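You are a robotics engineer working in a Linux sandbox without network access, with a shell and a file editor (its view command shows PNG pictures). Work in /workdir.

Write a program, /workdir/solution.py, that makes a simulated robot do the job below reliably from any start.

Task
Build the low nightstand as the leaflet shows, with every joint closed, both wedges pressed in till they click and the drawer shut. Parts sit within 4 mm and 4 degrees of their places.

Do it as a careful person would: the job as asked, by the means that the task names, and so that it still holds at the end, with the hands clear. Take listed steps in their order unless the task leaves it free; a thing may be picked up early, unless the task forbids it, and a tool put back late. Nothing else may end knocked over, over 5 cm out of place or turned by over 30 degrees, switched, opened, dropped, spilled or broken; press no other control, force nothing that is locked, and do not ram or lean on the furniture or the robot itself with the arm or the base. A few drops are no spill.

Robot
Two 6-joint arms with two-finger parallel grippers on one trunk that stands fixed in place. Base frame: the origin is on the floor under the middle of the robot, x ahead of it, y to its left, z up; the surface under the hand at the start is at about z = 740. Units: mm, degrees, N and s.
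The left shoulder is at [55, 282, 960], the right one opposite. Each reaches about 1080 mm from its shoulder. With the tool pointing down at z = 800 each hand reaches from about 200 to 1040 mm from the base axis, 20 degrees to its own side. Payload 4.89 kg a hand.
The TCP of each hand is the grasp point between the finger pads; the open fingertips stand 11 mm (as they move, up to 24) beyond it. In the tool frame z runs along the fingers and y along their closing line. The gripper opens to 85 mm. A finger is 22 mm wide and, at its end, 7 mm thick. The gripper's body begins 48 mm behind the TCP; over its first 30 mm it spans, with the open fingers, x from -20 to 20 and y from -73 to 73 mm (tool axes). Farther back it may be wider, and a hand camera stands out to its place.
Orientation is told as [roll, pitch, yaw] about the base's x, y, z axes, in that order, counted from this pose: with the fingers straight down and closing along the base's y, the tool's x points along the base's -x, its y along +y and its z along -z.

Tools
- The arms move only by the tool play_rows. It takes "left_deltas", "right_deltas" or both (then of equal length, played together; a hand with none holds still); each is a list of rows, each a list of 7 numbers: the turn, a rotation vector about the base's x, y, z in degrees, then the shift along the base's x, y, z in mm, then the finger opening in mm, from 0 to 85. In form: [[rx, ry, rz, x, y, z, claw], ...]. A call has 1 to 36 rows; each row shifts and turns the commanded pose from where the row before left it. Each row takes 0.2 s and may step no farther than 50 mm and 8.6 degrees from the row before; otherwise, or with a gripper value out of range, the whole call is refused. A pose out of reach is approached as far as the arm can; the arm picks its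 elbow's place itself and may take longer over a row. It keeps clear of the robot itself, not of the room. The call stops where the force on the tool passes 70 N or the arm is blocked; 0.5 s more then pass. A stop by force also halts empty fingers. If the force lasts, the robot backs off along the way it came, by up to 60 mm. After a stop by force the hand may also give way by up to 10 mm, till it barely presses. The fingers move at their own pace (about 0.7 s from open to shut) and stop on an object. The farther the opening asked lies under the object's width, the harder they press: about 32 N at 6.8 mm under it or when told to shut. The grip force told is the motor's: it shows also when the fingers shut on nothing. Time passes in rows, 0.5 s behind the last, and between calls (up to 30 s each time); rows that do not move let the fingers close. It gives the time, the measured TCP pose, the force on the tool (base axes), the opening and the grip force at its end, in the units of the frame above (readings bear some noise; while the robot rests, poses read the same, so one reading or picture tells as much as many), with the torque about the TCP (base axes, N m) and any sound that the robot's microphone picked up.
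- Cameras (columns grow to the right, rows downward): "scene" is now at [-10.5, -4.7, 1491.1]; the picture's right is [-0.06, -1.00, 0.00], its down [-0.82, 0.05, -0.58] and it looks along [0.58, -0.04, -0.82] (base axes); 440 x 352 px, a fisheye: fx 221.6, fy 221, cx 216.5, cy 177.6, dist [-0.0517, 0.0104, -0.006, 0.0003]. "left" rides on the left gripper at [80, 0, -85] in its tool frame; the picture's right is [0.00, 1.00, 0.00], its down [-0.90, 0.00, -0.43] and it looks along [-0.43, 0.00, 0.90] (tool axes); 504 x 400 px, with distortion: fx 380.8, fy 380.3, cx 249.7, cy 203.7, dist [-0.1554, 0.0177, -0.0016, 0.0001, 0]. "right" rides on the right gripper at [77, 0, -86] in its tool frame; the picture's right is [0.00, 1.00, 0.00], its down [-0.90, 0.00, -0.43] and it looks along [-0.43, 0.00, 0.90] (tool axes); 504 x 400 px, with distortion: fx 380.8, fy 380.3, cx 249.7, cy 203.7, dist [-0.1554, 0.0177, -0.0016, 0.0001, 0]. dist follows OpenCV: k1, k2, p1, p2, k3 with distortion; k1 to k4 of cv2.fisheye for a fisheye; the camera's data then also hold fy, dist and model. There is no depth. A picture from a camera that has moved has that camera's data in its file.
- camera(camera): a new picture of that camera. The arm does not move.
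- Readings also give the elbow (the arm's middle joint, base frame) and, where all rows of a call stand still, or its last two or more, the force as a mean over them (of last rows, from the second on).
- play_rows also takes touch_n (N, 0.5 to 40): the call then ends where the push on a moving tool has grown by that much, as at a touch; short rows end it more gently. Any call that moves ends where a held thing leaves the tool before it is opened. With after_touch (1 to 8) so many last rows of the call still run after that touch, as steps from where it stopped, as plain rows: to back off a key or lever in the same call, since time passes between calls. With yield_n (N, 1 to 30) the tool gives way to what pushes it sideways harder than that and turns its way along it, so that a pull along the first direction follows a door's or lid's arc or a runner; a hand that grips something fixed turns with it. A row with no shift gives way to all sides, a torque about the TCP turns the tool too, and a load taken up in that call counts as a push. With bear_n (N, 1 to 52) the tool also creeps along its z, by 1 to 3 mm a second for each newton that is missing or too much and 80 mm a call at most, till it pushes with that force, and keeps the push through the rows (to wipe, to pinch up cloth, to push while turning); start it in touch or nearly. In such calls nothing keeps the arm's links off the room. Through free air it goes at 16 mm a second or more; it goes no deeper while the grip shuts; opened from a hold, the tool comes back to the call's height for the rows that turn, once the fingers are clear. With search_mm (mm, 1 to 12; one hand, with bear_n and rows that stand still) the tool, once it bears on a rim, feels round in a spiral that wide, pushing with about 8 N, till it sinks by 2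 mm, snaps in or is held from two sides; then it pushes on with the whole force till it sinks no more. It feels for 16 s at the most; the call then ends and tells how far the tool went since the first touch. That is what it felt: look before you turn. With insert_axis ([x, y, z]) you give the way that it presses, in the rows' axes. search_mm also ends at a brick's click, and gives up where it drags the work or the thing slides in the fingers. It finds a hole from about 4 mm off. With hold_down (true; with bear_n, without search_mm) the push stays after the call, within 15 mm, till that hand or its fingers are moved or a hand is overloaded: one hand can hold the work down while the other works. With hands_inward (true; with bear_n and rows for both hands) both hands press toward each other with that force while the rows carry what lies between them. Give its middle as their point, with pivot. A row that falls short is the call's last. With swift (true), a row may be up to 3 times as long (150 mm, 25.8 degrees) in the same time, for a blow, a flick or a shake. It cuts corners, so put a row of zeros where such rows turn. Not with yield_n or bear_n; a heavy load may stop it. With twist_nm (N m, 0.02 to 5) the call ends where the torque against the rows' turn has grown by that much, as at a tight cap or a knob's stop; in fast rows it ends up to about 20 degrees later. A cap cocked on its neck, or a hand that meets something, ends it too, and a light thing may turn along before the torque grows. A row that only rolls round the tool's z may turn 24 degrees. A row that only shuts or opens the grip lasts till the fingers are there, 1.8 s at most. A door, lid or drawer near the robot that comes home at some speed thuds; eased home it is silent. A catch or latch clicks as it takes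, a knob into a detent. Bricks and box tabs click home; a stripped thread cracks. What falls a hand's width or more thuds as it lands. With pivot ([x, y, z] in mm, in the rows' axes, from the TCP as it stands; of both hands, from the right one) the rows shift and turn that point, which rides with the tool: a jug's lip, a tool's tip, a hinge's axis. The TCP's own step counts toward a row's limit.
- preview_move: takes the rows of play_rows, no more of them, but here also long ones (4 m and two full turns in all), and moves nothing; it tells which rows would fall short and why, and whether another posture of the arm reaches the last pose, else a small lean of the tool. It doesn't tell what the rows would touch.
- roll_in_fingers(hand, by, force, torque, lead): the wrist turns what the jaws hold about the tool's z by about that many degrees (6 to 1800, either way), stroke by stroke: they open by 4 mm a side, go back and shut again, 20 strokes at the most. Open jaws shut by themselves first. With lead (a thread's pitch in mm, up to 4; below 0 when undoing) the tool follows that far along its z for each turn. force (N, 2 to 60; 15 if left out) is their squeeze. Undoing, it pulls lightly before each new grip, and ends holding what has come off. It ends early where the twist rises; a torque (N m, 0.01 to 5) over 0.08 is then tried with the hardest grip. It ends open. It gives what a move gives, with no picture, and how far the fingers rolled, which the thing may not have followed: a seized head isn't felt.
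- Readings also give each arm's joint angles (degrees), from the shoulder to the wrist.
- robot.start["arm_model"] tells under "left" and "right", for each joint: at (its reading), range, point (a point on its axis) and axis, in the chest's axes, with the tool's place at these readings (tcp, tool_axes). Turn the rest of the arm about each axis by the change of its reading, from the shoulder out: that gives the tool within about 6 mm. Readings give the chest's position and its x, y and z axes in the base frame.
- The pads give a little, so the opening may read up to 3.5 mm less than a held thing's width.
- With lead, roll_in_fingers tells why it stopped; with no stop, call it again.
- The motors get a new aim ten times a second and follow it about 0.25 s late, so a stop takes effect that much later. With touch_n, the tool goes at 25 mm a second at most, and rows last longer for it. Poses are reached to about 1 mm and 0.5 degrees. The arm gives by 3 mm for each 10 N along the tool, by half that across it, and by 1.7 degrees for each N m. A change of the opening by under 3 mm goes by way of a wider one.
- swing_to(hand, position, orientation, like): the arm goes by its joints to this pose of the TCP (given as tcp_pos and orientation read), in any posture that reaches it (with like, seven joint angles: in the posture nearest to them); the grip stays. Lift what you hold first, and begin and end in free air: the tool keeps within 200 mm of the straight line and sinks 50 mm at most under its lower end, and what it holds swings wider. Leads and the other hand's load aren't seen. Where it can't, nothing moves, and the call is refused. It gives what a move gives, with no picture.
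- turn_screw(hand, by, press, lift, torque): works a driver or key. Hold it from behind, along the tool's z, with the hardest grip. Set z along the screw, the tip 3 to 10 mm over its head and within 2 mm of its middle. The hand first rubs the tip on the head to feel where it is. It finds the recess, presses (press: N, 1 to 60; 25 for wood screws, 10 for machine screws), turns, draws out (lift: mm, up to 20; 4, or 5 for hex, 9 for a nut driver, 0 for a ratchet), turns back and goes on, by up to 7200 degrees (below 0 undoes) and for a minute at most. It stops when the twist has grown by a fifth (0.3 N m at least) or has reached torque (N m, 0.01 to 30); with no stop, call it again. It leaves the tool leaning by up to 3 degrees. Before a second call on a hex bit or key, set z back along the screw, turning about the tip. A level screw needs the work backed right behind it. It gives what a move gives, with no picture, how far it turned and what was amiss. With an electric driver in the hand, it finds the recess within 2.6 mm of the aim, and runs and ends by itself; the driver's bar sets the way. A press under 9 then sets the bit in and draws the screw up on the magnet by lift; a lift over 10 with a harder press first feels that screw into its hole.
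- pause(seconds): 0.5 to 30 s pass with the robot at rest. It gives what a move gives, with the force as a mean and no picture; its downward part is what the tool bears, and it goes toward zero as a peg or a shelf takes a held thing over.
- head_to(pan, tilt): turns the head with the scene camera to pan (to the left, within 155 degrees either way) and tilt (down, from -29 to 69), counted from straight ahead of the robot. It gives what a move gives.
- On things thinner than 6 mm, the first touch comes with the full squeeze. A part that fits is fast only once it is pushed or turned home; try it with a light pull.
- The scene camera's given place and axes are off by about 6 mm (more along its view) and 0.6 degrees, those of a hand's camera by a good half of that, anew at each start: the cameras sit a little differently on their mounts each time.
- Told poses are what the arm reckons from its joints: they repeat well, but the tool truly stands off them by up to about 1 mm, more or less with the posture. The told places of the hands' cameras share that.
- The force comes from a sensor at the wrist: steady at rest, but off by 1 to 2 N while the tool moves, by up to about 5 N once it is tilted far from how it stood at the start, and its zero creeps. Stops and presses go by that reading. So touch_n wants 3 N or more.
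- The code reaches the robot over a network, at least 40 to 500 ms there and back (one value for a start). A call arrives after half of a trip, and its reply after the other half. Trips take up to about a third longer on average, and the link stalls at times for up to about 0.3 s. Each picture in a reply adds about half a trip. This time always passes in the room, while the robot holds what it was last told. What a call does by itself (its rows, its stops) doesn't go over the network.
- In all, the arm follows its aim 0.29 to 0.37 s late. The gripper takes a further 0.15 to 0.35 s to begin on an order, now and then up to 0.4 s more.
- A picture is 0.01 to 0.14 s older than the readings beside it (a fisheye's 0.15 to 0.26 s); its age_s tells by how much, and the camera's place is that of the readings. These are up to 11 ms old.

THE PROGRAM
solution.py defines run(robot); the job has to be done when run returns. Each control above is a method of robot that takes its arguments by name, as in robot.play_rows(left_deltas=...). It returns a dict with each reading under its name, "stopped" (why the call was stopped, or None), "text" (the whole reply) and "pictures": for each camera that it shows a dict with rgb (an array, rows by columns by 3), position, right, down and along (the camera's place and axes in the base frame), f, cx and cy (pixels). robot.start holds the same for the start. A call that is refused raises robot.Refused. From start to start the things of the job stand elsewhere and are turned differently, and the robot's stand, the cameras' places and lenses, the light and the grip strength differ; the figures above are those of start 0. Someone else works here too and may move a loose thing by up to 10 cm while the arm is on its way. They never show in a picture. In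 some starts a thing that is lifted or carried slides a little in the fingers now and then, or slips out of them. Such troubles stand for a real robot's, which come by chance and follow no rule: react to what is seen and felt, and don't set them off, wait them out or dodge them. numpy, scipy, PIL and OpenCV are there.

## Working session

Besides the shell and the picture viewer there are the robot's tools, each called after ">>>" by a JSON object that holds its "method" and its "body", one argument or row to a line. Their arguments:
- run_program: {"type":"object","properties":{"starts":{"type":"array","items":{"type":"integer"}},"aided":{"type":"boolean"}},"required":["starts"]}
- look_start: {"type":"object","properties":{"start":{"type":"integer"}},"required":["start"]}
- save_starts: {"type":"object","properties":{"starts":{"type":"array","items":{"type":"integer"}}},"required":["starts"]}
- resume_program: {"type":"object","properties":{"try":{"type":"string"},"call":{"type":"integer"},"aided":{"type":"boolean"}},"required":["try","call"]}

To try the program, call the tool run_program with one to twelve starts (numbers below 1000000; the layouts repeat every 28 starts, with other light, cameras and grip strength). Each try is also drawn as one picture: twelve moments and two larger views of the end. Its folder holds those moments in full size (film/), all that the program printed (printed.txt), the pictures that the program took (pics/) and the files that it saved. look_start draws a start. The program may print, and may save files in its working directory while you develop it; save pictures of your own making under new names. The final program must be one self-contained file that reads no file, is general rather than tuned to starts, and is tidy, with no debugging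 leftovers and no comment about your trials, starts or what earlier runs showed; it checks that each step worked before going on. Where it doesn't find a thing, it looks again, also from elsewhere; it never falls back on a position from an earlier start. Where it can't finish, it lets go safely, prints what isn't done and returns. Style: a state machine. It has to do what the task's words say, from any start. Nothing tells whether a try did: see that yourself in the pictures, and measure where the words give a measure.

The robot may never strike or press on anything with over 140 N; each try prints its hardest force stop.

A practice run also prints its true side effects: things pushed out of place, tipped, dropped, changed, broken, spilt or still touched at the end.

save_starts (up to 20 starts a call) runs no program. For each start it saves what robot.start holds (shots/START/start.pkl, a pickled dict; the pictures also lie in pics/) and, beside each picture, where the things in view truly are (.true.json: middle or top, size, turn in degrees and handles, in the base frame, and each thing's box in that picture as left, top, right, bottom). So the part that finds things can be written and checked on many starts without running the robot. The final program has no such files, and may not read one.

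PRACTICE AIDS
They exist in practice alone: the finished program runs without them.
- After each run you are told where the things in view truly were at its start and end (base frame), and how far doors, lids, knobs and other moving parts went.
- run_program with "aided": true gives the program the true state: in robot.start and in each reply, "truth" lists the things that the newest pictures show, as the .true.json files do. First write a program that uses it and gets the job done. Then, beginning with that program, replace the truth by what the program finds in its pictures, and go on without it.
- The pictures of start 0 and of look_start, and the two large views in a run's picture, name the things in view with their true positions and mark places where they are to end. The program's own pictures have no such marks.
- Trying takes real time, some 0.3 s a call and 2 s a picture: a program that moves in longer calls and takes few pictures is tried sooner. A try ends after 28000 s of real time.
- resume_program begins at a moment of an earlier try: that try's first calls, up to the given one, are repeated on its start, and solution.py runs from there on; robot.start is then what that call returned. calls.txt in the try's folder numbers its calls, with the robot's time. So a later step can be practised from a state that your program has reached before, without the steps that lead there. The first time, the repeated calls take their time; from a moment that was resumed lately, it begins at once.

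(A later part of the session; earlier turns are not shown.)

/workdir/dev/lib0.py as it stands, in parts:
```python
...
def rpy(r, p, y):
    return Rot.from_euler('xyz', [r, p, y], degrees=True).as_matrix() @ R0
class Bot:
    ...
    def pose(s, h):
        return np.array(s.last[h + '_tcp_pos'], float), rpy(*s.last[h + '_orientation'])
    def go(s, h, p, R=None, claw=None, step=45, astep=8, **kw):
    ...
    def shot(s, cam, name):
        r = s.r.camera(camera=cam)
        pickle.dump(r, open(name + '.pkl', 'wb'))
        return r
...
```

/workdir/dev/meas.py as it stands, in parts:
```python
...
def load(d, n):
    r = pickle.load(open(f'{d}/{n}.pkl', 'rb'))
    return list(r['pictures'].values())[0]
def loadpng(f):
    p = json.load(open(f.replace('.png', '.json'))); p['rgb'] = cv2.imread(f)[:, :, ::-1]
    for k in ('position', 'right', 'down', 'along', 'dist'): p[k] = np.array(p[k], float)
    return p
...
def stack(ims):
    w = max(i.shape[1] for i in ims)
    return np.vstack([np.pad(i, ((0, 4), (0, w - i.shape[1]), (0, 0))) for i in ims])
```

View /tmp/a.png

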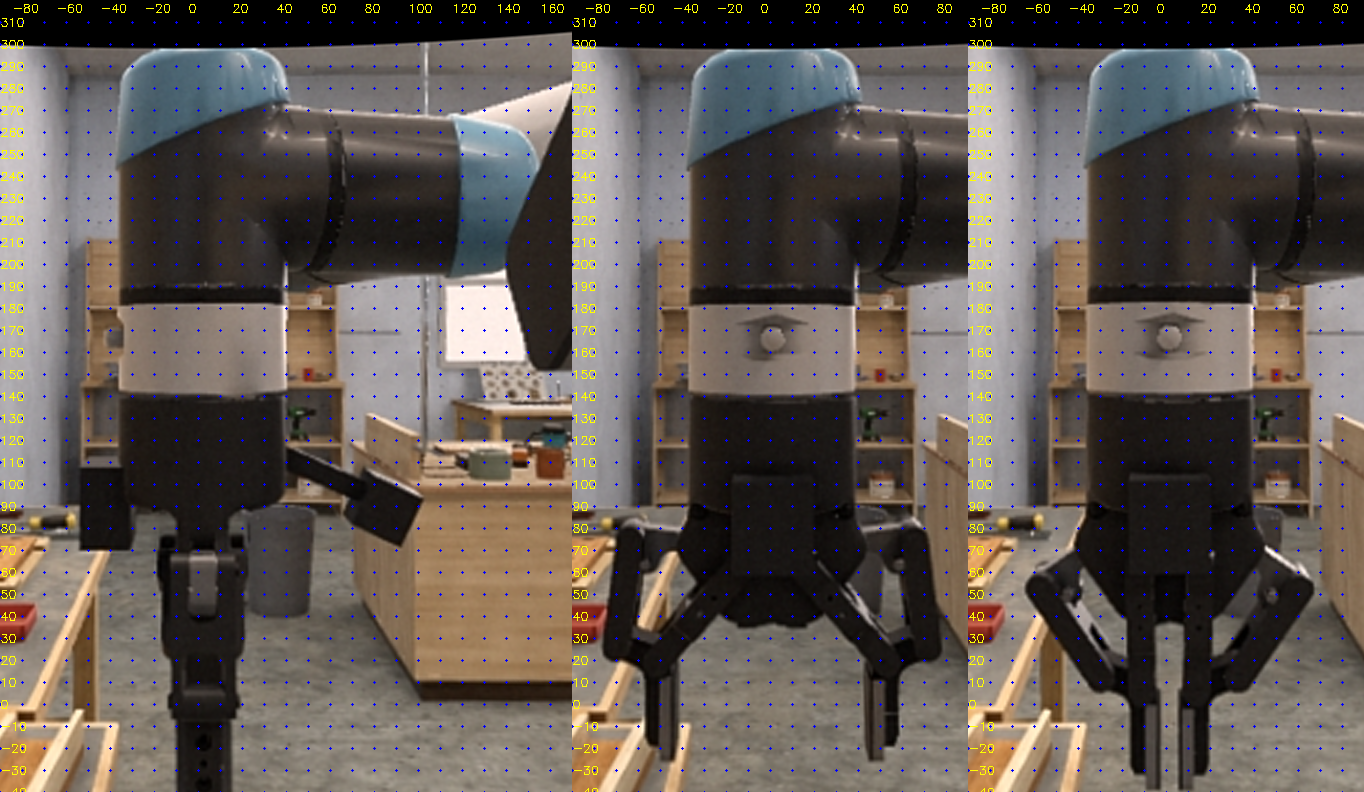

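View /tmp/b.png

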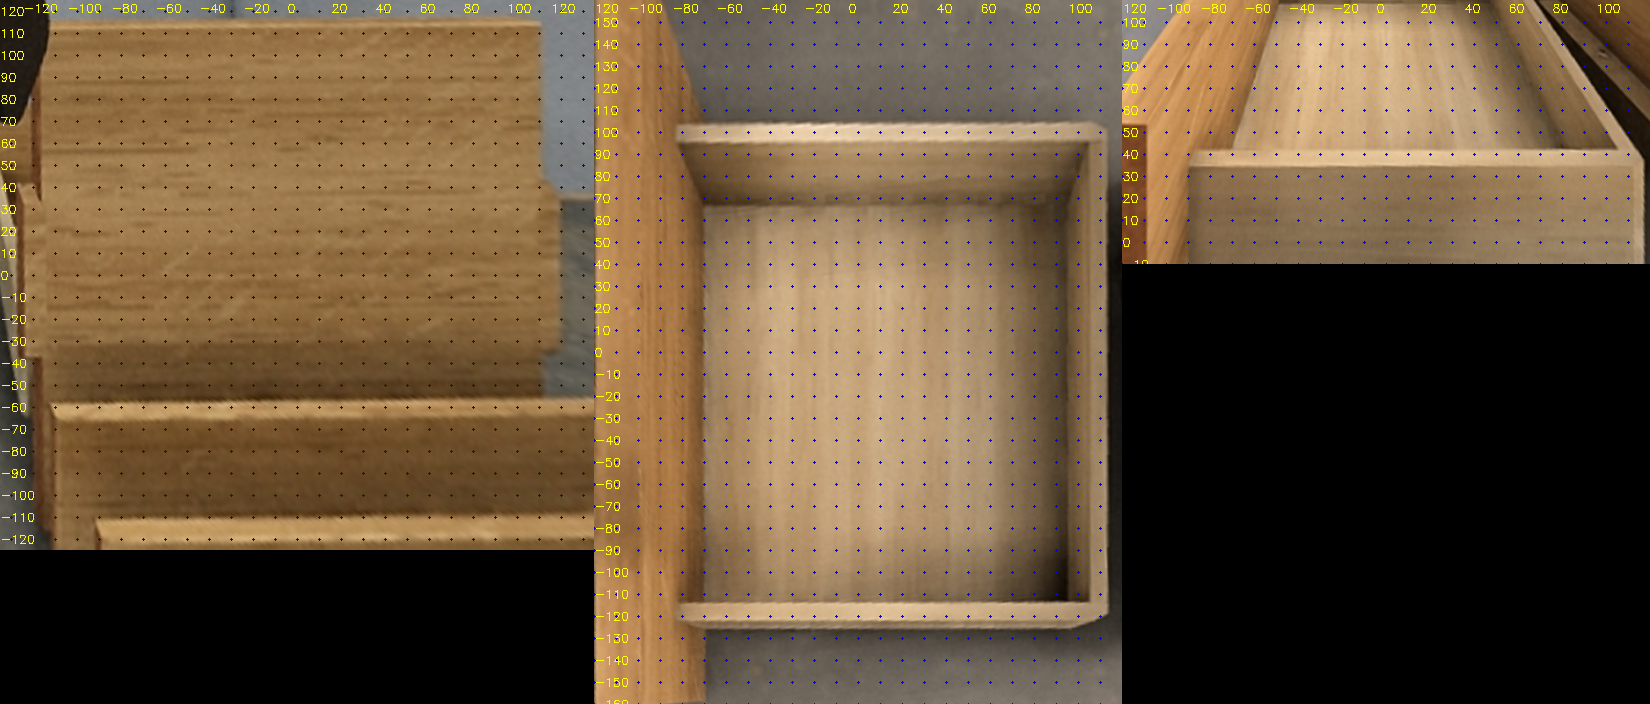

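```bash
mkdir -p /workdir/src && cd /workdir && cat > src/a_geometry.py <<'EOF'
import itertools

import cv2
import numpy as np
from scipy.spatial.transform import Rotation

# ---------------------------------------------------------------------------
# Frames (4 x 4 matrices; mm and degrees)
# ---------------------------------------------------------------------------
X, Y, Z = np.eye(3)
TOOL_DOWN = np.diag([-1.0, 1.0, -1.0])
inv = np.linalg.inv
norm = np.linalg.norm


def frame(rotation=None, origin=(0, 0, 0)):
    out = np.eye(4)
    if rotation is not None:
        out[:3, :3] = rotation
    out[:3, 3] = origin
    return out


def shift(x=0.0, y=0.0, z=0.0):
    return frame(None, (x, y, z))


def turn(vector):
    return Rotation.from_rotvec(np.array(vector, float), degrees=True).as_matrix()


def spin(axis, degrees):
    return frame(turn(np.asarray(axis) * degrees))


def turn_vector(rotation):
    return Rotation.from_matrix(rotation).as_rotvec(degrees=True)


def moved(pose, by):
    """The pose shifted along the axes that it is given in."""
    return frame(pose[:3, :3], pose[:3, 3] + by)


def place(pose, points):
    return np.asarray(points, float) @ pose[:3, :3].T + pose[:3, 3]


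def unit(vector):
    return np.asarray(vector, float) / norm(vector)


def wrap(degrees):
    return (degrees + 180.0) % 360.0 - 180.0


def heading(pose):
    return np.degrees(np.arctan2(pose[1, 0], pose[0, 0]))


def gap(a, b):
    """Distance and angle between two poses."""
    return norm(a[:3, 3] - b[:3, 3]), norm(turn_vector(a[:3, :3] @ b[:3, :3].T))


def blend(a, b, share):
    rotation = turn(share * turn_vector(b[:3, :3] @ a[:3, :3].T)) @ a[:3, :3]
    return frame(rotation, a[:3, 3] + share * (b[:3, 3] - a[:3, 3]))


def tool_at(origin, lean=0.0, yaw=0.0, roll=0.0):
    """A tool that points down, is leant forward, then yawed, and is rolled about its own z."""
    return frame(turn(Z * yaw) @ turn(-Y * lean) @ TOOL_DOWN @ turn(Z * roll), origin)


def tool_along(origin, pointing, camera_side):
    """A tool with its fingers along one direction and its camera toward another."""
    z = unit(pointing)
    x = unit(np.asarray(camera_side, float) - z * np.dot(camera_side, z))
    return frame(np.column_stack([x, np.cross(z, x), z]), origin)


# ---------------------------------------------------------------------------
# Shapes: boxes (x0, x1, y0, y1, z0, z1) with boxes cut out of them
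# ---------------------------------------------------------------------------
class Shape:
    def __init__(self, solids, cuts=()):
        solids = np.sort(np.reshape(np.array(solids, float), (-1, 3, 2)), 2)
        cuts = np.sort(np.reshape(np.array(cuts, float), (-1, 3, 2)), 2)
        self.lines = [np.unique(np.concatenate([solids, cuts])[:, a]) for a in range(3)]
        middles = np.stack(np.meshgrid(*[(g[1:] + g[:-1]) / 2 for g in self.lines], indexing="ij"), -1)

        def within(boxes):
            cell = middles[..., None, :]
            return ((cell > boxes[:, :, 0]) & (cell < boxes[:, :, 1])).all(-1).any(-1)

        filled = within(solids) & ~within(cuts)
        self.boxes = self._merge(filled.copy())
        self.edges = self._outline(np.pad(filled, 1))
        self.low, self.high = self.boxes[:, :, 0].min(0), self.boxes[:, :, 1].max(0)
        self.middle = (self.low + self.high) / 2
        self.corners = np.array([c for box in self.boxes for c in itertools.product(*box)])

    def _merge(self, left):
        boxes = []
        while left.any():
            low = np.argwhere(left)[0]
            high = low + 1
            for axis in (2, 1, 0):
                while high[axis] < left.shape[axis]:
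                    high[axis] += 1
                    if not left[tuple(map(slice, low, high))].all():
                        high[axis] -= 1
                        break
            left[tuple(map(slice, low, high))] = False
            boxes.append([(self.lines[a][low[a]], self.lines[a][high[a]]) for a in range(3)])
        return np.array(boxes)

    def _outline(self, filled):
        edges = []
        for a in range(3):
            b, c = (a + 1) % 3, (a + 2) % 3
            cells = np.transpose(filled, (a, b, c)).astype(int)
            around = cells[:, 1:, 1:] + cells[:, :-1, 1:] + cells[:, 1:, :-1] + cells[:, :-1, :-1]
            for j, k in np.ndindex(around.shape[1:]):
                steps = np.diff(around[:, j, k] % 2)
                for first, last in zip(np.flatnonzero(steps > 0), np.flatnonzero(steps < 0)):
                    edge = np.zeros((2, 3))
                    edge[:, a] = self.lines[a][[first, last]]
                    edge[:, b], edge[:, c] = self.lines[b][j], self.lines[c][k]
                    edges.append(edge)
        return np.array(edges)

    def edge_points(self, spacing, margin=1.0):
        """Points along all edges, with the edges' directions."""
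        points, directions = [], []
        for start, end in self.edges:
            length = norm(end - start)
            if length > 2 * margin + 1:
                count = max(1, round((length - 2 * margin) / spacing))
                along = margin + (np.arange(count) + 0.5) * (length - 2 * margin) / count
                points.append(start + np.outer(along / length, end - start))
                directions.append(np.tile((end - start) / length, (count, 1)))
        return np.concatenate(points), np.concatenate(directions)

    def distance(self, points):
        """Distance from points in the shape's frame; below 0 inside."""
        p = points[:, None, :]
        out = np.maximum(self.boxes[:, :, 0] - p, p - self.boxes[:, :, 1])
        return (norm(np.maximum(out, 0), axis=2) + np.minimum(out.max(2), 0)).min(1)

    def hides(self, eye, points):
        """Which points lie behind the shape, seen from the eye (all in the shape's frame)."""
        rays = points - eye
        rays[np.abs(rays) < 1e-9] = 1e-9
        cuts = (self.boxes - eye[:, None])[None] / rays[:, None, :, None]
        enter = np.minimum(cuts[..., 0], cuts[..., 1]).max(2)
        leave = np.maximum(cuts[..., 0], cuts[..., 1]).min(2)
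        length = norm(rays, axis=1)[:, None]
        return (((np.minimum(leave, 1) - enter) * length > 0.05) & (leave > 0)
                & ((1 - enter) * length > 0.6)).any(1)


def mirrored(boxes):
    return [(x0, x1, -y1, -y0, z0, z1) for x0, x1, y0, y1, z0, z1 in boxes]


def tip_reach(opening):
    """How far the fingertips stand beyond the TCP."""
    return float(np.interp(opening, [0, 15, 34, 50, 60, 70, 85], [24.3, 24.1, 22.8, 20.6, 18.6, 16, 11]))


def hand_shape(opening, slack=0.0):
    """The gripper with its camera and wrist flange, in the tool frame."""
    w, tip, s = opening / 2, tip_reach(opening), slack
    finger = [(-11 - s, 11 + s, w - s, w + 7 + s, tip - 38, tip + s),
              (-11 - s, 11 + s, w + 7, w + 14 + s, tip - 38, tip - 6 + s),
              (-15 - s, 15 + s, w + 2 - s, w + 22 + s, tip - 50, tip - 29 + s),
              (-20 - s, 20 + s, w + 2 - s, w + 34 + s, tip - 66, tip - 42 + s),
              (-20 - s, 20 + s, 0.4 * w, 60 + 0.35 * w + s, -95, tip - 66 + s)]
    body = [(-20, 20, -40, 40, -95, -48), (-38, 38, -38, 38, -200, -95), (-58, -35, -20, 20, -118, -76)]
    return Shape(finger + mirrored(finger) + body)


CAMERA_SHAPE = Shape([(66, 102, -20, 20, -118, -80), (38, 66, -10, 10, -128, -100)])
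EOF
cat > src/b_parts.py <<'EOF'
# ---------------------------------------------------------------------------
# The parts, each in the axes of the finished nightstand: x to its back, y to its left, z up
# ---------------------------------------------------------------------------
BASE = Shape([(-125, 125, -150, 150, 0, 38)],
             [(101.7, 118.3, 122.7, 143.3, 7, 38), (101.7, 118.3, -143.3, -122.7, 7, 38)])
POST = Shape([(-15, 15, -17, 17, 0, 272), (-8, 8, -10, 10, -30, 303)],
             [(-4.6, 4.6, 10, 17, 0, 272), (-2.4, 2.4, -10, 10, 287, 303)])
BOARD = Shape([(-4, 4, -122, 122, 0, 90)])
ARM_SOLIDS = [(-217, 15, -17, 17, 0, 30), (-217, -15.5, -17, -3, -78, 0), (-215, -17.5, -3, 23, -4, 6),
              (-215, -17.5, -3, 33, -78, -70), (-215, -17.5, -3, 17, -70, -58)]
ARM_CUTS = [(-8.3, 8.3, -10.3, 10.3, 0, 30), (-139, -59, 9, 17, 6, 30)]
RIGHT_ARM = Shape(ARM_SOLIDS, ARM_CUTS)
LEFT_ARM = Shape(mirrored(ARM_SOLIDS), mirrored(ARM_CUTS))
WEDGE = Shape([(-3, 3, -9.5, 9.5, 0, 34)])
PANEL = Shape([(-115, 115, -115.5, 115.5, 0, 14), (-39, 39, -123.5, 123.5, 0, 14)])
DRAWER = Shape([(-18, 0, -150, 150, 0, 100), (0, 195, -114, 114, 0.1, 55)], [(0, 187, -106, 106, 6, 55)])
WEDGE_BLOCK = Shape([(-18, 18, -55, 55, 0, 20)])
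RACK = Shape([(-60, 60, -102, 102, 0, 26)],
             [(-60, 60, y - 4.5, y + 4.5, 6, 26) for y in (-75, -25, 25)] + [(-60, 60, 67.5, 82.5, 6, 26)])
EOF
cat > src/c_vision.py <<'EOF'
# ---------------------------------------------------------------------------
# Seeing: the edges of known shapes are fitted to the pictures
# ---------------------------------------------------------------------------
class View:
    """A picture, the lens that took it and where that stood."""

    def __init__(self, picture, name, tool=None, opening=85.0):
        self.name, self.tool, self.opening = name, tool, opening
        axes = np.column_stack([picture["right"], picture["down"], picture["along"]])
        self.told = frame(Rotation.from_matrix(axes).as_matrix(), picture["position"])
        self.pose = self.told.copy()
        self.focal = np.array([picture["f"], picture.get("fy", picture["f"])])
        self.centre = np.array([picture["cx"], picture["cy"]])
        self.dist = np.array(picture["dist"], float)
        self.fisheye = picture.get("model") == "fisheye"
        self.rgb = np.asarray(picture["rgb"])
        self.size = np.array(self.rgb.shape[1::-1])
        logs = np.log(cv2.GaussianBlur(self.rgb.astype(np.float32), (0, 0), 0.6) + 40)
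        self.tones = np.dstack([logs.mean(2), 1.2 * (logs[..., 0] - logs[..., 2]),
                                1.2 * (logs[..., 1] - logs.mean(2))]).astype(np.float32)
        self.screens = []

    def project(self, points):
        """Pixels of points in the base frame, and which of them fall in the picture."""
        q = (points - self.pose[:3, 3]) @ self.pose[:3, :3]
        depth = np.maximum(q[..., 2], 1e-3)
        x, y = q[..., 0] / depth, q[..., 1] / depth
        r2 = x * x + y * y
        if self.fisheye:
            r = np.sqrt(r2) + 1e-9
            angle = np.arctan(r)
            scale = angle * np.polyval([*self.dist[::-1], 1], angle * angle) / r
            flat, fair = np.stack([x * scale, y * scale], -1), r2 < 6
        else:
            k1, k2, p1, p2, k3 = self.dist
            fair, r2 = r2 < 1.3, np.minimum(r2, 1.3)
            scale = 1 + r2 * (k1 + r2 * (k2 + r2 * k3))
            flat = np.stack([x * scale + 2 * p1 * x * y + p2 * (r2 + 2 * x * x),
                             y * scale + 2 * p2 * x * y + p1 * (r2 + 2 * y * y)], -1)
        pixels = flat * self.focal + self.centre
        return pixels, fair & (q[..., 2] > 20) & (pixels > 3).all(-1) & (pixels < self.size - 4).all(-1)

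    def sees(self, points, things):
        """Which points are in the picture and not behind a hand or one of the (shape, pose) things."""
        seen = self.project(points)[1]
        for shape, pose in itertools.chain(things, self.screens):
            if seen.any():
                back = inv(pose)
                seen[seen] = ~shape.hides(place(back, self.pose[:3, 3]), place(back, points[seen]))
        return seen

    def across(self, points, directions):
        """Pixels of edge points, the edges' normals in the picture, and which edges show their length."""
        pixels = self.project(points)[0]
        along = self.project(points + directions)[0] - pixels
        length = norm(along, axis=-1) + 1e-9
        head_on = length * norm(points - self.pose[:3, 3], axis=-1) / self.focal[0] < 0.3
        return pixels, np.stack([-along[..., 1], along[..., 0]], -1) / length[..., None], ~head_on

    def find_edges(self, pixels, normals, span):
        """The offset along each normal to the likeliest edge within the span, and its strength."""
        steps = np.arange(-span - 1.5, span + 1.6, 0.5)
        sideways = np.stack([normals[:, 1], -normals[:, 0]], -1)
        grid = (pixels[:, None, None] + steps[None, :, None, None] * normals[:, None, None]
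                + np.array([-2.0, -1, 0, 1, 2])[None, None, :, None] * sideways[:, None, None])
        grid = grid.reshape(len(pixels), -1, 2).astype(np.float32)
        profile = cv2.remap(self.tones, grid[..., 0], grid[..., 1], cv2.INTER_CUBIC,
                            borderMode=cv2.BORDER_REPLICATE).reshape(len(pixels), len(steps), 5, 3).mean(2)
        slope = norm(profile[:, 4:] - profile[:, :-4], axis=2) / 2
        before, here, after = slope[:, :-2], slope[:, 1:-1], slope[:, 2:]
        offsets = steps[3:-3]
        score = ((here >= before) & (here > after)) * here / (here + 0.05) * np.exp(-(offsets / span) ** 2)
        rows, best = np.arange(len(pixels)), score.argmax(1)
        before, here, after = before[rows, best], here[rows, best], after[rows, best]
        fine = 0.25 * (before - after) / np.minimum(before - 2 * here + after, -1e-9)
        return offsets[best] + np.clip(fine, -0.25, 0.25), here * (score[rows, best] > 0)


def edge_terms(view, shape, pose, others, span):
    """Edge points of a shape that the view shows: each with the offset to the edge found there (px),
    the change of that offset for a shift of the point (px/mm) and a weight."""
    distance = max(norm(place(pose, shape.middle) - view.pose[:3, 3]), 120)
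    scale = distance / view.focal[0]
    local, directions = shape.edge_points(5 * scale, 2 * scale)
    points, directions = place(pose, local), directions @ pose[:3, :3].T
    pixels, normals, lengthwise = view.across(points, directions)
    keep = view.sees(points, [(shape, pose), *others]) & lengthwise
    if not keep.any():
        return None
    points, pixels, normals = points[keep], pixels[keep], normals[keep]
    offsets, strength = view.find_edges(pixels, normals, span)
    slopes = np.stack([((view.project(points + 0.1 * axis)[0] - pixels) * normals).sum(1) * 10
                       for axis in np.eye(3)], 1)
    weights = np.clip((strength - 0.008) / 0.04, 0, 1)
    return points, offsets, slopes, weights


def trust(offsets, span):
    """Tukey weights."""
    return np.clip(1 - (offsets / max(1.2 * span, 1.5)) ** 2, 0, 1) ** 2


def nudged(pose, step, pivot):
    """The pose shifted by step[:3] and turned by step[3:] about the pivot."""
    rotation = turn(step[3:])
    return frame(rotation @ pose[:3, :3], pivot + rotation @ (pose[:3, 3] - pivot) + step[:3])


def pose_slopes(points, slopes, pivot):
    return np.hstack([slopes, np.cross(points - pivot, slopes) * np.radians(1)])
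EOF
cat > dev/ba.py <<'EOF'
import sys, pickle, glob, json
exec(''.join(open(f'/workdir/src/{n}.py').read() for n in ('a_geometry', 'b_parts', 'c_vision')))
def load(d, n, opening=85):
    r = pickle.load(open(f'{d}/{n}.pkl', 'rb'))
    k, p = list(r['pictures'].items())[0]
    v = View(p, k); v.tag = n
    s0 = pickle.load(open('/workdir/shots/0/start.pkl', 'rb'))
    T0 = frame(TOOL_DOWN, s0[k + '_tcp_pos']); v0 = View(s0['pictures'][k], k)
    v.tool = v.told @ inv(v0.told) @ T0
    v.screens = [(hand_shape(opening, 2), v.tool)]
    return v
def draw(v, things, sc=2, span=2):
    im = cv2.resize(np.ascontiguousarray(v.rgb[:, :, ::-1]), None, fx=sc, fy=sc, interpolation=cv2.INTER_CUBIC)
    for i, (s, T) in enumerate(things):
        t = edge_terms(v, s, T, things[:i] + things[i+1:], span)
        if t is None: continue
        px = v.project(t[0])[0]
        for p, o, w in zip(px, t[1], t[3]):
            c = (255, 0, 0) if w < .2 else (0, 255, 0) if abs(o) < .7 else (0, 0, 255)
            cv2.circle(im, tuple(np.round(((p + .5) * sc - .5) * 16).astype(int)), 14, c, -1, cv2.LINE_AA, 4)
    return im[::-1, ::-1] if v.name != 'scene' else im
def mosaic(ims, n, path):
    ims = list(ims)
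    while len(ims) % n: ims.append(np.zeros_like(ims[0]))
    cv2.imwrite(path, np.vstack([np.hstack(ims[i:i+n]) for i in range(0, len(ims), n)]))
EOF
cat > dev/ba0.py <<'EOF'
exec(open('/workdir/dev/ba.py').read())
views = [load('/workdir/runs/003_start0', n) for n in 'base arms rack drawer'.split()]
views += [load('/workdir/runs/004_start0', n) for n in 'p0 p1 p2 p3 p4 p5 p6 a0 a1 a2 a3 a4 a5 a6 w0 w1'.split()]
views += [load('/workdir/runs/005_start0', n) for n in 't0 t1 t2 t3 t4 d0 d1 d2 d3 r0 b0 b1 b2 b3 w2'.split()]
def at(shape, R, c): return frame(R, np.array(c) - R @ shape.middle)
lie = turn(Y * -90) @ turn(Z * 180)
things = {'base': (BASE, at(BASE, turn(Z * 4), (954, -114, 759))),
 'p1': (POST, at(POST, lie, (923, -309, 755))), 'p2': (POST, at(POST, turn(Z*1) @ lie, (899, -381, 755))),
 'ra': (RIGHT_ARM, at(RIGHT_ARM, turn(Z*4) @ np.array([[0,0,1],[1,0,0],[0,1,0.]]), (951, -552, 765))),
 'la': (LEFT_ARM, at(LEFT_ARM, turn(Z*-4.5) @ np.array([[0,0,1],[-1,0,0],[0,-1,0.]]), (781, -579, 765))),
 'top': (PANEL, at(PANEL, np.array([[0,1,0],[0,0,-1],[-1,0,0.]]), (900, 247, 861))),
 'dr': (DRAWER, at(DRAWER, turn(Z*-97), (919, 404, 790))),
 'blk': (WEDGE_BLOCK, shift(753, -110, 740)), 'rack': (RACK, shift(900, 172, 740)),
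 'w1': (WEDGE, shift(753, -80, 748)), 'w2': (WEDGE, shift(753, -140, 748))}
for i in range(3): things['b%d' % i] = (BOARD, at(BOARD, turn(Z*90), (900, 97 + 50*i, 791)))
names = list(things)
corr = {'left': np.eye(4), 'right': np.eye(4)}
def solve(span, dims=False, lens=False):
    idx = {}; n = 0
    for k in ['left', 'right'] + names: idx[k] = n; n += 6
    didx = {}
    if dims:
        for k in names:
            s = things[k][0]
            if id(s) not in didx:
                didx[id(s)] = (s, n); n += sum(len(g) for g in s.lines)
    li = n; n += 8
    vi = n; n += 6 * len(views)
    H = np.zeros((n, n)); g = np.zeros(n); err = []
    for iv, v in enumerate(views):
        v.pose = v.told @ corr[v.name] @ getattr(v, 'own', np.eye(4))
        for k in names:
            s, T = things[k]
            t = edge_terms(v, s, T, [things[o] for o in names if o != k], span)
            if t is None: continue
            P, off, sl, w = t; w = w * trust(off, span)
            J = np.zeros((len(P), n))
            J[:, idx[k]:idx[k]+6] = pose_slopes(P, sl, place(T, s.middle))
            Jc = -pose_slopes(P, sl, v.pose[:3, 3]); Rc = v.pose[:3, :3]
            J[:, idx[v.name]:idx[v.name]+6] = J[:, vi+6*iv:vi+6*iv+6] = np.hstack([Jc[:, :3] @ Rc, Jc[:, 3:] @ Rc])
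            if dims:
                L = place(inv(T), P); sl_l = sl @ T[:3, :3]; o = didx[id(s)][1]
                for a in range(3):
                    for gl in s.lines[a]:
                        J[:, o] = sl_l[:, a] * (np.abs(L[:, a] - gl) < 1e-6); o += 1
            H += J.T @ (J * w[:, None]); g += J.T @ (w * off); err.append((np.sum(w * off**2), w.sum()))
    pr = np.full(n, 1e-3)
    for k in names: pr[idx[k]+2] = 1e6; pr[idx[k]+3:idx[k]+5] = 1e7 if k not in ('b0','b1','b2','top','w1','w2','dr') else 1
    for s, o in didx.values(): pr[o:o+sum(len(x) for x in s.lines)] = 1.0
    for iv, v in enumerate(views):
        own = getattr(v, 'own', np.eye(4)); w = np.array([1/.5**2]*3 + [1/.05**2]*3) * 5
        pr[vi+6*iv:vi+6*iv+6] = w; g[vi+6*iv:vi+6*iv+6] -= w * np.r_[own[:3, 3], turn_vector(own[:3, :3])]
    x = np.linalg.solve(H + np.diag(pr), g)
    for k in corr: d = x[idx[k]:idx[k]+6]; corr[k] = corr[k] @ frame(turn(d[3:]), d[:3])
    for iv, v in enumerate(views): d = x[vi+6*iv:vi+6*iv+6]; v.own = getattr(v, 'own', np.eye(4)) @ frame(turn(d[3:]), d[:3])
    for k in names:
        s, T = things[k]; things[k] = (s, nudged(T, x[idx[k]:idx[k]+6], place(T, s.middle)))
    for s, o in didx.values():
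        for a in range(3):
            for j, gl in enumerate(s.lines[a].copy()):
                d = x[o]; o += 1
                s.edges[..., a][s.edges[..., a] == gl] += d; s.boxes[:, a][s.boxes[:, a] == gl] += d; s.lines[a][j] += d
    e = np.array(err).sum(0); print(span, 'rms', np.sqrt(e[0] / e[1]).round(3), int(e[1]), {k: np.r_[c[:3, 3], turn_vector(c[:3, :3])].round(2).tolist() for k, c in corr.items()})
for sp in (12, 10, 8, 6, 5, 4): solve(sp)
for sp in (5, 4, 4, 3, 3, 2, 2, 2, 1.5, 1.5): solve(sp, True)
np.set_printoptions(suppress=True, linewidth=200)
for k in names:
    s, T = things[k]; print(k, place(T, s.middle).round(1), Rotation.from_matrix(T[:3,:3]).as_rotvec(degrees=True).round(1))
    if k not in ('p2', 'w2', 'b1', 'b2'):
        for g in s.lines: print('    ', g.round(1))
print([ (v.tag, np.r_[v.own[:3,3], turn_vector(v.own[:3,:3])].round(2).tolist()) for v in views[::4]])
V = {v.tag: v for v in views}
mosaic([draw(V[t], list(things.values()), 1.6) for t in 'a1 a4 p3 w0'.split()], 2, '/tmp/a.png')
mosaic([draw(V[t], list(things.values()), 1.6) for t in 't1 t4 d1 d2'.split()], 2, '/tmp/b.png')
EOF
time python3 dev/ba0.py
```

```text
12 rms 3.479 25466 {'left': [1.75, 0.16, -0.08, -0.37, 0.09, 0.06], 'right': [0.71, 2.23, -0.5, 0.15, -0.2, 0.25]}
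10 rms 2.339 26731 {'left': [2.21, -0.23, 0.66, -0.69, 0.19, 0.16], 'right': [0.56, 3.5, -0.87, 0.34, -0.2, 0.34]}
8 rms 1.708 26938 {'left': [2.18, -0.3, 1.23, -0.81, 0.24, 0.16], 'right': [0.36, 3.9, -1.0, 0.4, -0.17, 0.37]}
6 rms 1.355 26356 {'left': [1.67, 0.12, 1.01, -0.81, 0.33, 0.19], 'right': [0.34, 4.08, -1.02, 0.43, -0.16, 0.37]}
5 rms 1.164 25843 {'left': [1.35, 0.91, 0.73, -0.76, 0.39, 0.21], 'right': [0.35, 4.15, -1.05, 0.44, -0.16, 0.37]}
4 rms 0.982 25036 {'left': [1.22, 1.66, 0.7, -0.69, 0.41, 0.2], 'right': [0.37, 4.12, -1.02, 0.43, -0.16, 0.37]}
5 rms 1.104 26062 {'left': [1.48, 1.84, 2.73, -0.64, 0.26, 0.1], 'right': [0.61, 3.58, -0.38, 0.33, -0.19, 0.37]}
4 rms 0.798 26563 {'left': [1.92, 2.54, 3.44, -0.54, 0.18, 0.05], 'right': [0.67, 3.46, -0.37, 0.32, -0.21, 0.37]}
4 rms 0.712 27310 {'left': [2.11, 3.52, 4.05, -0.46, 0.16, 0.04], 'right': [0.66, 3.44, -0.39, 0.31, -0.22, 0.37]}
3 rms 0.536 26993 {'left': [2.0, 4.47, 4.17, -0.38, 0.16, 0.05], 'right': [0.66, 3.44, -0.37, 0.3, -0.22, 0.38]}
3 rms 0.498 27265 {'left': [1.95, 5.28, 4.18, -0.31, 0.16, 0.05], 'right': [0.65, 3.5, -0.33, 0.3, -0.22, 0.38]}
2 rms 0.38 26275 {'left': [1.91, 5.55, 4.24, -0.3, 0.16, 0.05], 'right': [0.66, 3.51, -0.31, 0.3, -0.22, 0.37]}
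2 rms 0.369 26460 {'left': [1.91, 5.77, 4.44, -0.3, 0.15, 0.05], 'right': [0.68, 3.52, -0.27, 0.3, -0.22, 0.37]}
2 rms 0.353 26789 {'left': [1.86, 5.98, 4.45, -0.29, 0.16, 0.06], 'right': [0.68, 3.52, -0.24, 0.29, -0.23, 0.37]}
1.5 rms 0.296 25998 {'left': [1.72, 6.08, 4.41, -0.29, 0.17, 0.07], 'right': [0.66, 3.5, -0.24, 0.29, -0.22, 0.37]}
1.5 rms 0.289 26095 {'left': [1.65, 6.17, 4.41, -0.29, 0.18, 0.07], 'right': [0.64, 3.54, -0.28, 0.29, -0.22, 0.37]}
base [ 953.5 -114.7  759. ] [-0.  -0.   3.8]
     [-125.1  102.2  117.8  125.1]
     [-149.9 -142.9 -123.1  123.   142.8  150. ]
     [ 0.8  7.  37.9]
p1 [ 920.2 -309.5  755. ] [ 127.1    0.3 -127.1]
     [-15.   -8.2  -4.9  -2.6   1.8   3.5   7.7  14.2]
     [-17.1 -10.2  10.2  17. ]
     [-30.7   3.3 273.2 285.3 301.1]
p2 [ 896.5 -381.   755. ] [ 126.6    1.5 -126.6]
ra [ 949.7 -552.5  765. ] [67.5 71.9 71.9]
     [-215.9 -215.  -140.2  -59.6  -18.1  -15.    -8.2    8.6   15.1]
     [-16.1 -10.7  -0.6   9.6  10.7  17.6  26.6  32.9]
     [-77.2 -69.9 -56.8  -7.    2.9   3.1  30.7]
la [ 779.1 -578.7  765. ] [-66.7  73.2 -73.2]
     [-215.9 -214.7 -140.2  -59.6  -18.   -15.1   -7.8    8.6   15. ]
     [-32.9 -26.7 -17.1 -10.4  -9.1   0.7  10.   16.4]
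     [-77.2 -69.8 -57.   -7.1   3.    3.   30.9]
top [899.4 246.6 861. ] [ 69.3  69.2 -69.4]
     [-113.8  -37.5   35.3  114.7]
     [-122.2 -114.3  114.2  122.3]
     [-0.2 14.1]
dr [918.7 403.6 790. ] [  0.   -0.1 -97. ]
     [-18.1  -0.2 187.2 195.1]
     [-149.9 -112.6 -104.2  104.4  113.   149.4]
     [-0.3 -0.   4.3 51.6 99.1]
blk [ 752.4 -105.3  750. ] [ 0. -0. -0.]
     [-20.  20.]
     [-55.1  55.1]
     [ 0.6 19.8]
rack [909.3 171.3 753. ] [-0.  0. -0.]
     [-60.4  60.4]
     [-99.  -79.3 -70.7 -29.2 -21.3  20.6  28.8  67.4  82.8  99.7]
     [ 1.1  6.1 27.6]
w1 [753. -80. 765.] [ 0.4 -2.1  0.4]
     [-3.  3.]
     [-9.4  9.3]
     [ 0.  34.1]
w2 [ 753.  -140.1  765. ] [-0.3 -2.   0.1]
b0 [898.8  96.4 791. ] [ 0.1 -0.2 89.9]
     [-4.   4.1]
     [-121.1  121.5]
     [ 0.4 88.9]
b1 [898.8 146.5 791. ] [ 0.1 -0.3 90. ]
b2 [898.8 196.4 791. ] [-0.  -0.1 90. ]
[('base', [0.12, 0.06, 0.19, 0.0, 0.01, 0.01]), ('p0', [-0.2, 0.17, 0.04, -0.0, -0.02, -0.01]), ('p4', [-0.24, -0.01, -0.62, -0.02, -0.01, 0.01]), ('a1', [-0.0, 0.32, 0.02, -0.0, -0.0, -0.01]), ('a5', [0.04, 0.12, 0.02, -0.05, 0.02, 0.01]), ('t0', [0.11, 0.24, -0.35, -0.01, 0.0, -0.02]), ('t4', [-0.35, -0.23, -0.13, 0.02, -0.02, -0.01]), ('d3', [-2.56, -2.1, -1.83, 0.12, -0.16, 0.0]), ('b2', [0.18, -0.06, 0.12, 0.01, 0.02, 0.0])]
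real	0m36.504s
user	1m8.378s
sys	0m0.812s
```

View /tmp/a.png

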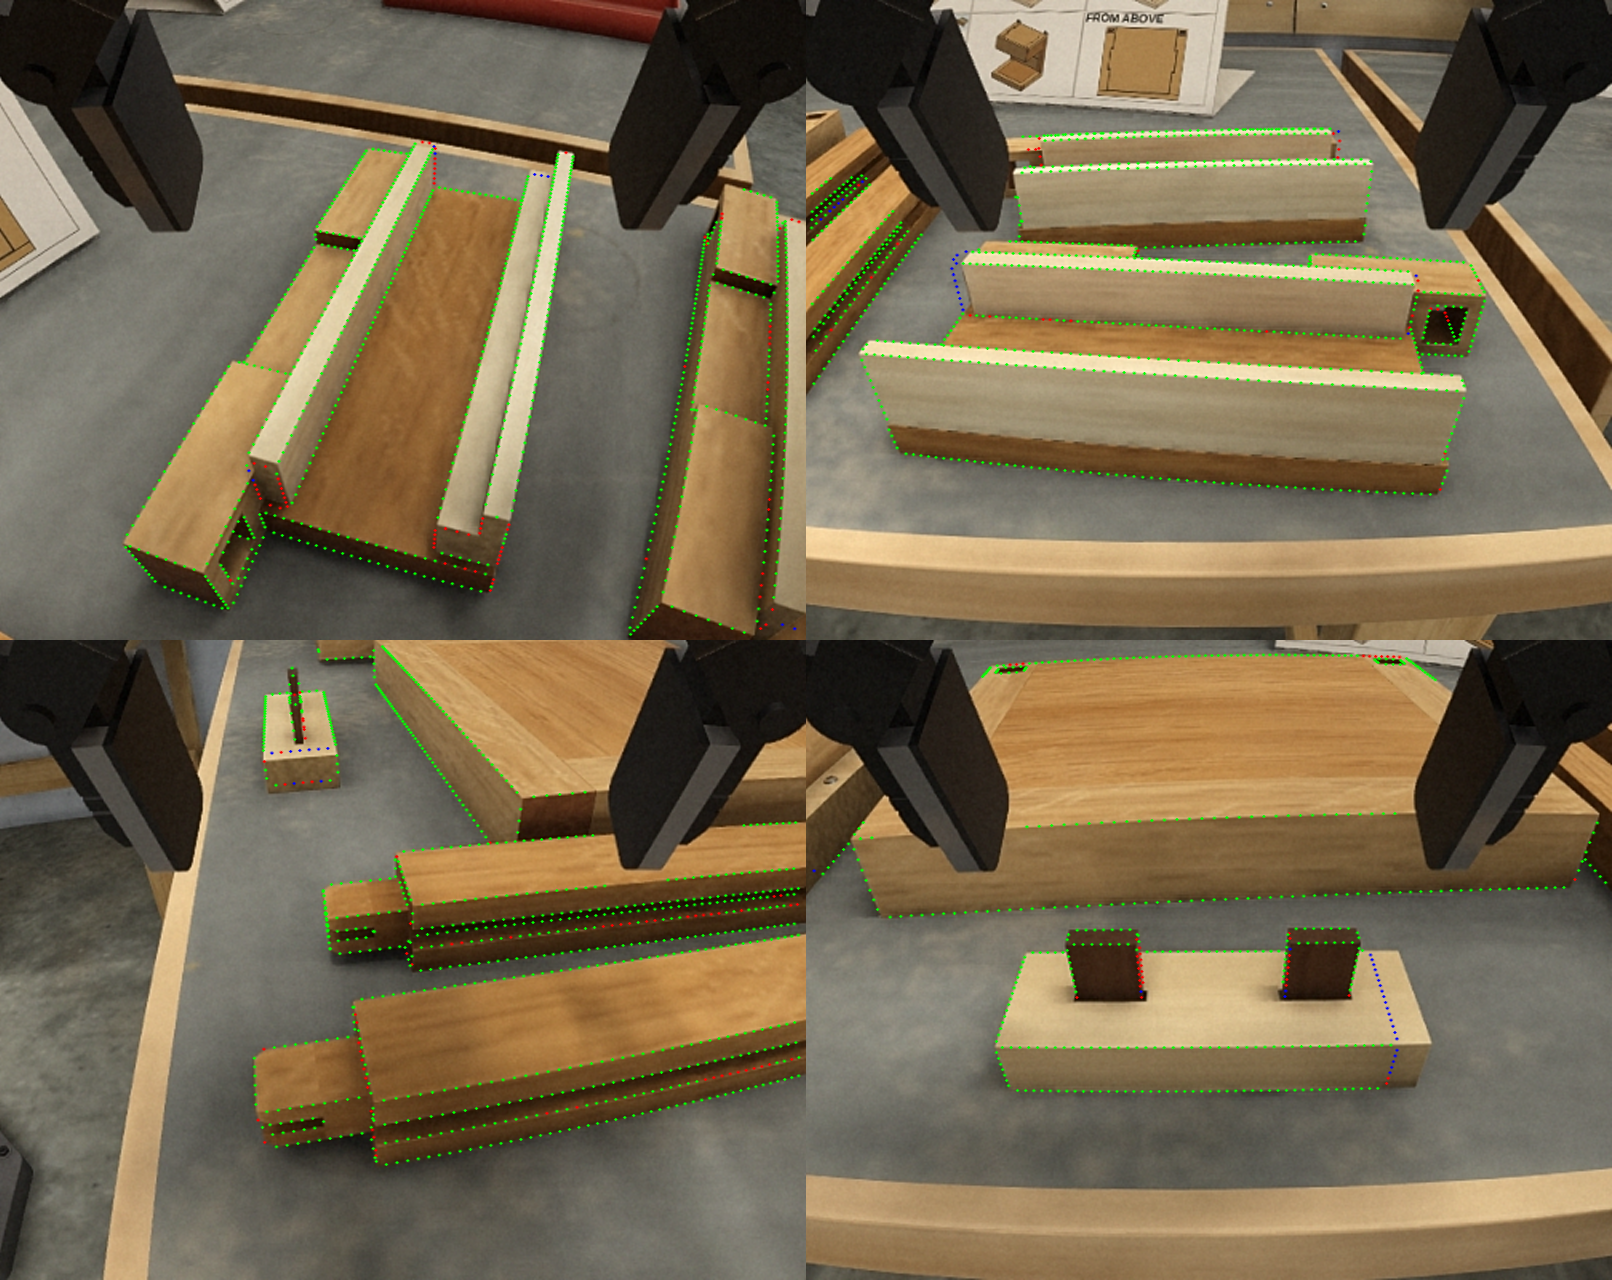

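```bash
cd /workdir; cat > dev/x1.py <<'EOF'
def run(robot):
    b = Bot(robot)
    def show(tag, h='right'):
        r = b.last
        print(tag, r['time'], r[h + '_tcp_pos'], r[h + '_orientation'], 'F', r[h + '_wrist_force'], r[h + '_moment'], r[h + '_width'], r['stopped'])
    def rows(tag, rr, **kw):
        b.last = robot.play_rows(right_deltas=rr, **kw); show(tag)
    b.go('right', [850, -200, 950], rpy(0, -20, 0), claw=0)
    for i in range(3): rows('zero', [[0, 0, 0, 0, 0, 0, 0]])
    for i in range(5): rows('+y.2', [[0, 0, 0, 0, .2, 0, 0]])
    for i in range(5): rows('-y.2', [[0, 0, 0, 0, -.2, 0, 0]])
    for i in range(4): rows('+x.3', [[0, 0, 0, .3, 0, 0, 0]])
    for i in range(4): rows('-x.3', [[0, 0, 0, -.3, 0, 0, 0]])
    for i in range(3): rows('+rx.2', [[.2, 0, 0, 0, 0, 0, 0]])
    for i in range(3): rows('-rx.2', [[-.2, 0, 0, 0, 0, 0, 0]])
    for i in range(2):
        rows('down', [[0, 0, 0, 0, 0, -10, 0]] * 3)
        rows('up', [[0, 0, 0, 0, 0, 10, 0]] * 3)
    rows('down slow', [[0, 0, 0, 0, 0, -1, 0]] * 10)
    rows('down still', [[0, 0, 0, 0, 0, -1, 0]] * 10 + [[0] * 7] * 3)
    b.last = robot.pause(seconds=1); show('pause')
    print(b.last['text'])
    # push the base
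    b.go('right', [790, -230, 850], rpy(0, -20, 0), claw=0)
    b.go('right', [800, -230, 775], rpy(0, -20, 0), claw=0); show('pre')
    rows('touch', [[0, 0, 0, 4, 0, 0, 0]] * 10, touch_n=4)
    print(b.last['text'])
    for i in range(3): rows('push', [[0, 0, 0, 2, 0, 0, 0]] * 5)
    rows('push', [[0, 0, 0, 1, 0, 0, 0]] * 20, touch_n=6)
    rows('back', [[0, 0, 0, -10, 0, 0, 0]] * 2)
    b.go('right', [790, -200, 950], rpy(0, -20, 0), claw=0)
    b.go('right', [713, -110, 850], rpy(0, -20, 0), claw=0)
    b.go('right', [705, -110, 770], rpy(0, -20, 0), claw=0); show('pre')
    rows('touch', [[0, 0, 0, 2, 0, 0, 0]] * 13, touch_n=6)
    b.go('right', [700, -110, 850], rpy(0, -20, 0), claw=0)
    b.go('right', [750, -150, 1000], rpy(0, -20, 0), claw=85)
    r = b.shot('right', 'x'); print([t for t in r['truth'] if 'base' in t['name'] or 'wedge' in t['name']])
    r = robot.swing_to(hand='right', position=[750, -250, 1000], orientation=[180, -90, 0], like=[0, 20, 0, 80, 10, -90, 0])
    print(r['text'])
    print(robot.preview_move(right_deltas=[[0, 0, 0, 400, 0, 0, 85]]))
EOF
cat dev/lib0.py dev/x1.py > solution.py
```

```text
(no output)
```

>>> {"method": "run_program", "body": {
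  "starts": [0],
  "aided": true
}}

```text
start 0: the program crashed; ended at 66 s after 51 calls; force stops 0; side effects: none; picture: runs/006_start0/film.png
truly, at the start (base frame, mm): nightstand base middle [954.0, -114.0, 759.0], turned -86.0 degrees; grooved post middle [923.0, -309.0, 755.0], turned -90.0 degrees; left side arm middle [781.0, -579.0, 765.0], turned 148.0 degrees; grooved post middle [899.0, -381.0, 755.0], turned -89.0 degrees; right side arm middle [951.0, -552.0, 765.0], turned 29.0 degrees; back board middle [900.0, 97.0, 791.0], turned 0.0 degrees; back board middle [900.0, 147.0, 791.0], turned 0.0 degrees; back board middle [900.0, 197.0, 791.0], turned 0.0 degrees; lugged top panel middle [900.0, 247.0, 861.0], turned 0.0 degrees; oak-fronted drawer box middle [919.0, 404.0, 790.0], turned 173.0 degrees; walnut wedge middle [753.0, -80.0, 765.0], turned -90.0 degrees; walnut wedge middle [753.0, -140.0, 765.0], turned -90.0 degrees
truly, at the end (base frame, mm): nightstand base middle [975.0, -108.0, 759.0], turned -81.0 degrees; grooved post middle [923.0, -309.0, 755.0], turned -90.0 degrees; left side arm middle [781.0, -579.0, 765.0], turned 148.0 degrees; grooved post middle [899.0, -381.0, 755.0], turned -89.0 degrees; right side arm middle [951.0, -552.0, 765.0], turned 29.0 degrees; back board middle [900.0, 97.0, 791.0], turned 0.0 degrees; back board middle [900.0, 147.0, 791.0], turned 0.0 degrees; back board middle [900.0, 197.0, 791.0], turned 0.0 degrees; lugged top panel middle [900.0, 247.0, 861.0], turned 0.0 degrees; oak-fronted drawer box middle [919.0, 404.0, 790.0], turned 173.0 degrees; walnut wedge middle [753.0, -80.0, 765.0], turned -90.0 degrees; walnut wedge middle [753.0, -140.0, 765.0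], turned -90.0 degrees
7.1, -230.6, 774.2] [-0.1, -19.9, 0.0] F [-4.9, 0.4, 1.3] [-0.08, 0.08, -0.03] 0.0 None
push 54.6 [849.1, -230.3, 774.8] [-0.1, -19.9, 0.0] F [-0.1, 0.9, 1.2] [-0.09, 0.04, -0.05] 0.0 stopped in row 4 (right hand): the force on the tool changed by as much as was asked; the commanded pose now lies on the row's line, as far along as the tool got
back 55.8 [828.3, -230.5, 774.8] [-0.1, -19.9, 0.0] F [-0.2, 0.4, 0.6] [-0.02, 0.01, -0.02] 0.0 None
right goal [ 790 -200  950] at [ 789.9 -200.   948.8] [-0.1, -19.9, 0.0] [7.5, 32.3, 0.0, 84.5, 136.5, 92.6, 7.0] t 57.7
right goal [ 713 -110  850] at [ 713.3 -109.5  850.6] [0.1, -20.0, 0.0] [16.6, 35.7, 0.0, 95.9, 150.8, 95.6, 15.7] t 59.3
right goal [ 705 -110  770] at [ 705.4 -110.1  769.7] [0.3, -20.0, -0.1] [16.7, 42.9, 0.0, 98.6, 160.8, 95.4, 15.9] t 60.5
pre 60.5 [705.4, -110.1, 769.7] [0.3, -20.0, -0.1] F [0.1, 0.2, 0.9] [0.01, 0.06, -0.02] 0.0 None
touch 62.7 [714.8, -110.4, 769.7] [0.3, -19.9, -0.1] F [-1.6, 0.2, 1.4] [0.02, -0.04, 0.0] 0.0 stopped in row 8 (right hand): the force on the tool changed by as much as was asked; the commanded pose now lies on the row's line, as far along as the tool got
right goal [ 700 -110  850] at [ 699.9 -109.7  849.9] [-0.2, -20.2, 0.0] [17.1, 34.5, 0.0, 98.2, 152.1, 95.9, 16.1] t 63.9
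right goal [ 750 -150 1000] at [ 750.  -150.5 1000.1] [-0.1, -19.8, 0.1] [12.3, 27.0, 0.0, 84.6, 131.0, 94.2, 11.5] t 65.5
[{'name': 'nightstand base', 'centre': [975.0, -108.0, 759.0], 'size': [300.0, 250.0, 38.0], 'yaw': -81.0, 'tilt': 0, 'foot_top_z': [740.0, 778.0]}, {'name': 'walnut wedge', 'centre': [753.0, -80.0, 765.0], 'size': [19.0, 6.0, 34.0], 'yaw': -90.0, 'tilt': 0, 'foot_top_z': [748.0, 782.0]}, {'name': 'walnut wedge', 'centre': [753.0, -140.0, 765.0], 'size': [19.0, 6.0, 34.0], 'yaw': -90.0, 'tilt': 0, 'foot_top_z': [748.0, 782.0]}]
Traceback (most recent call last):
  File "solution.py", line 80, in run
    r = robot.swing_to(hand='right', position=[750, -250, 1000], orientation=[180, -90, 0], like=[0, 20, 0, 80, 10, -90, 0])
Refused: it found no way there; nothing moved
```

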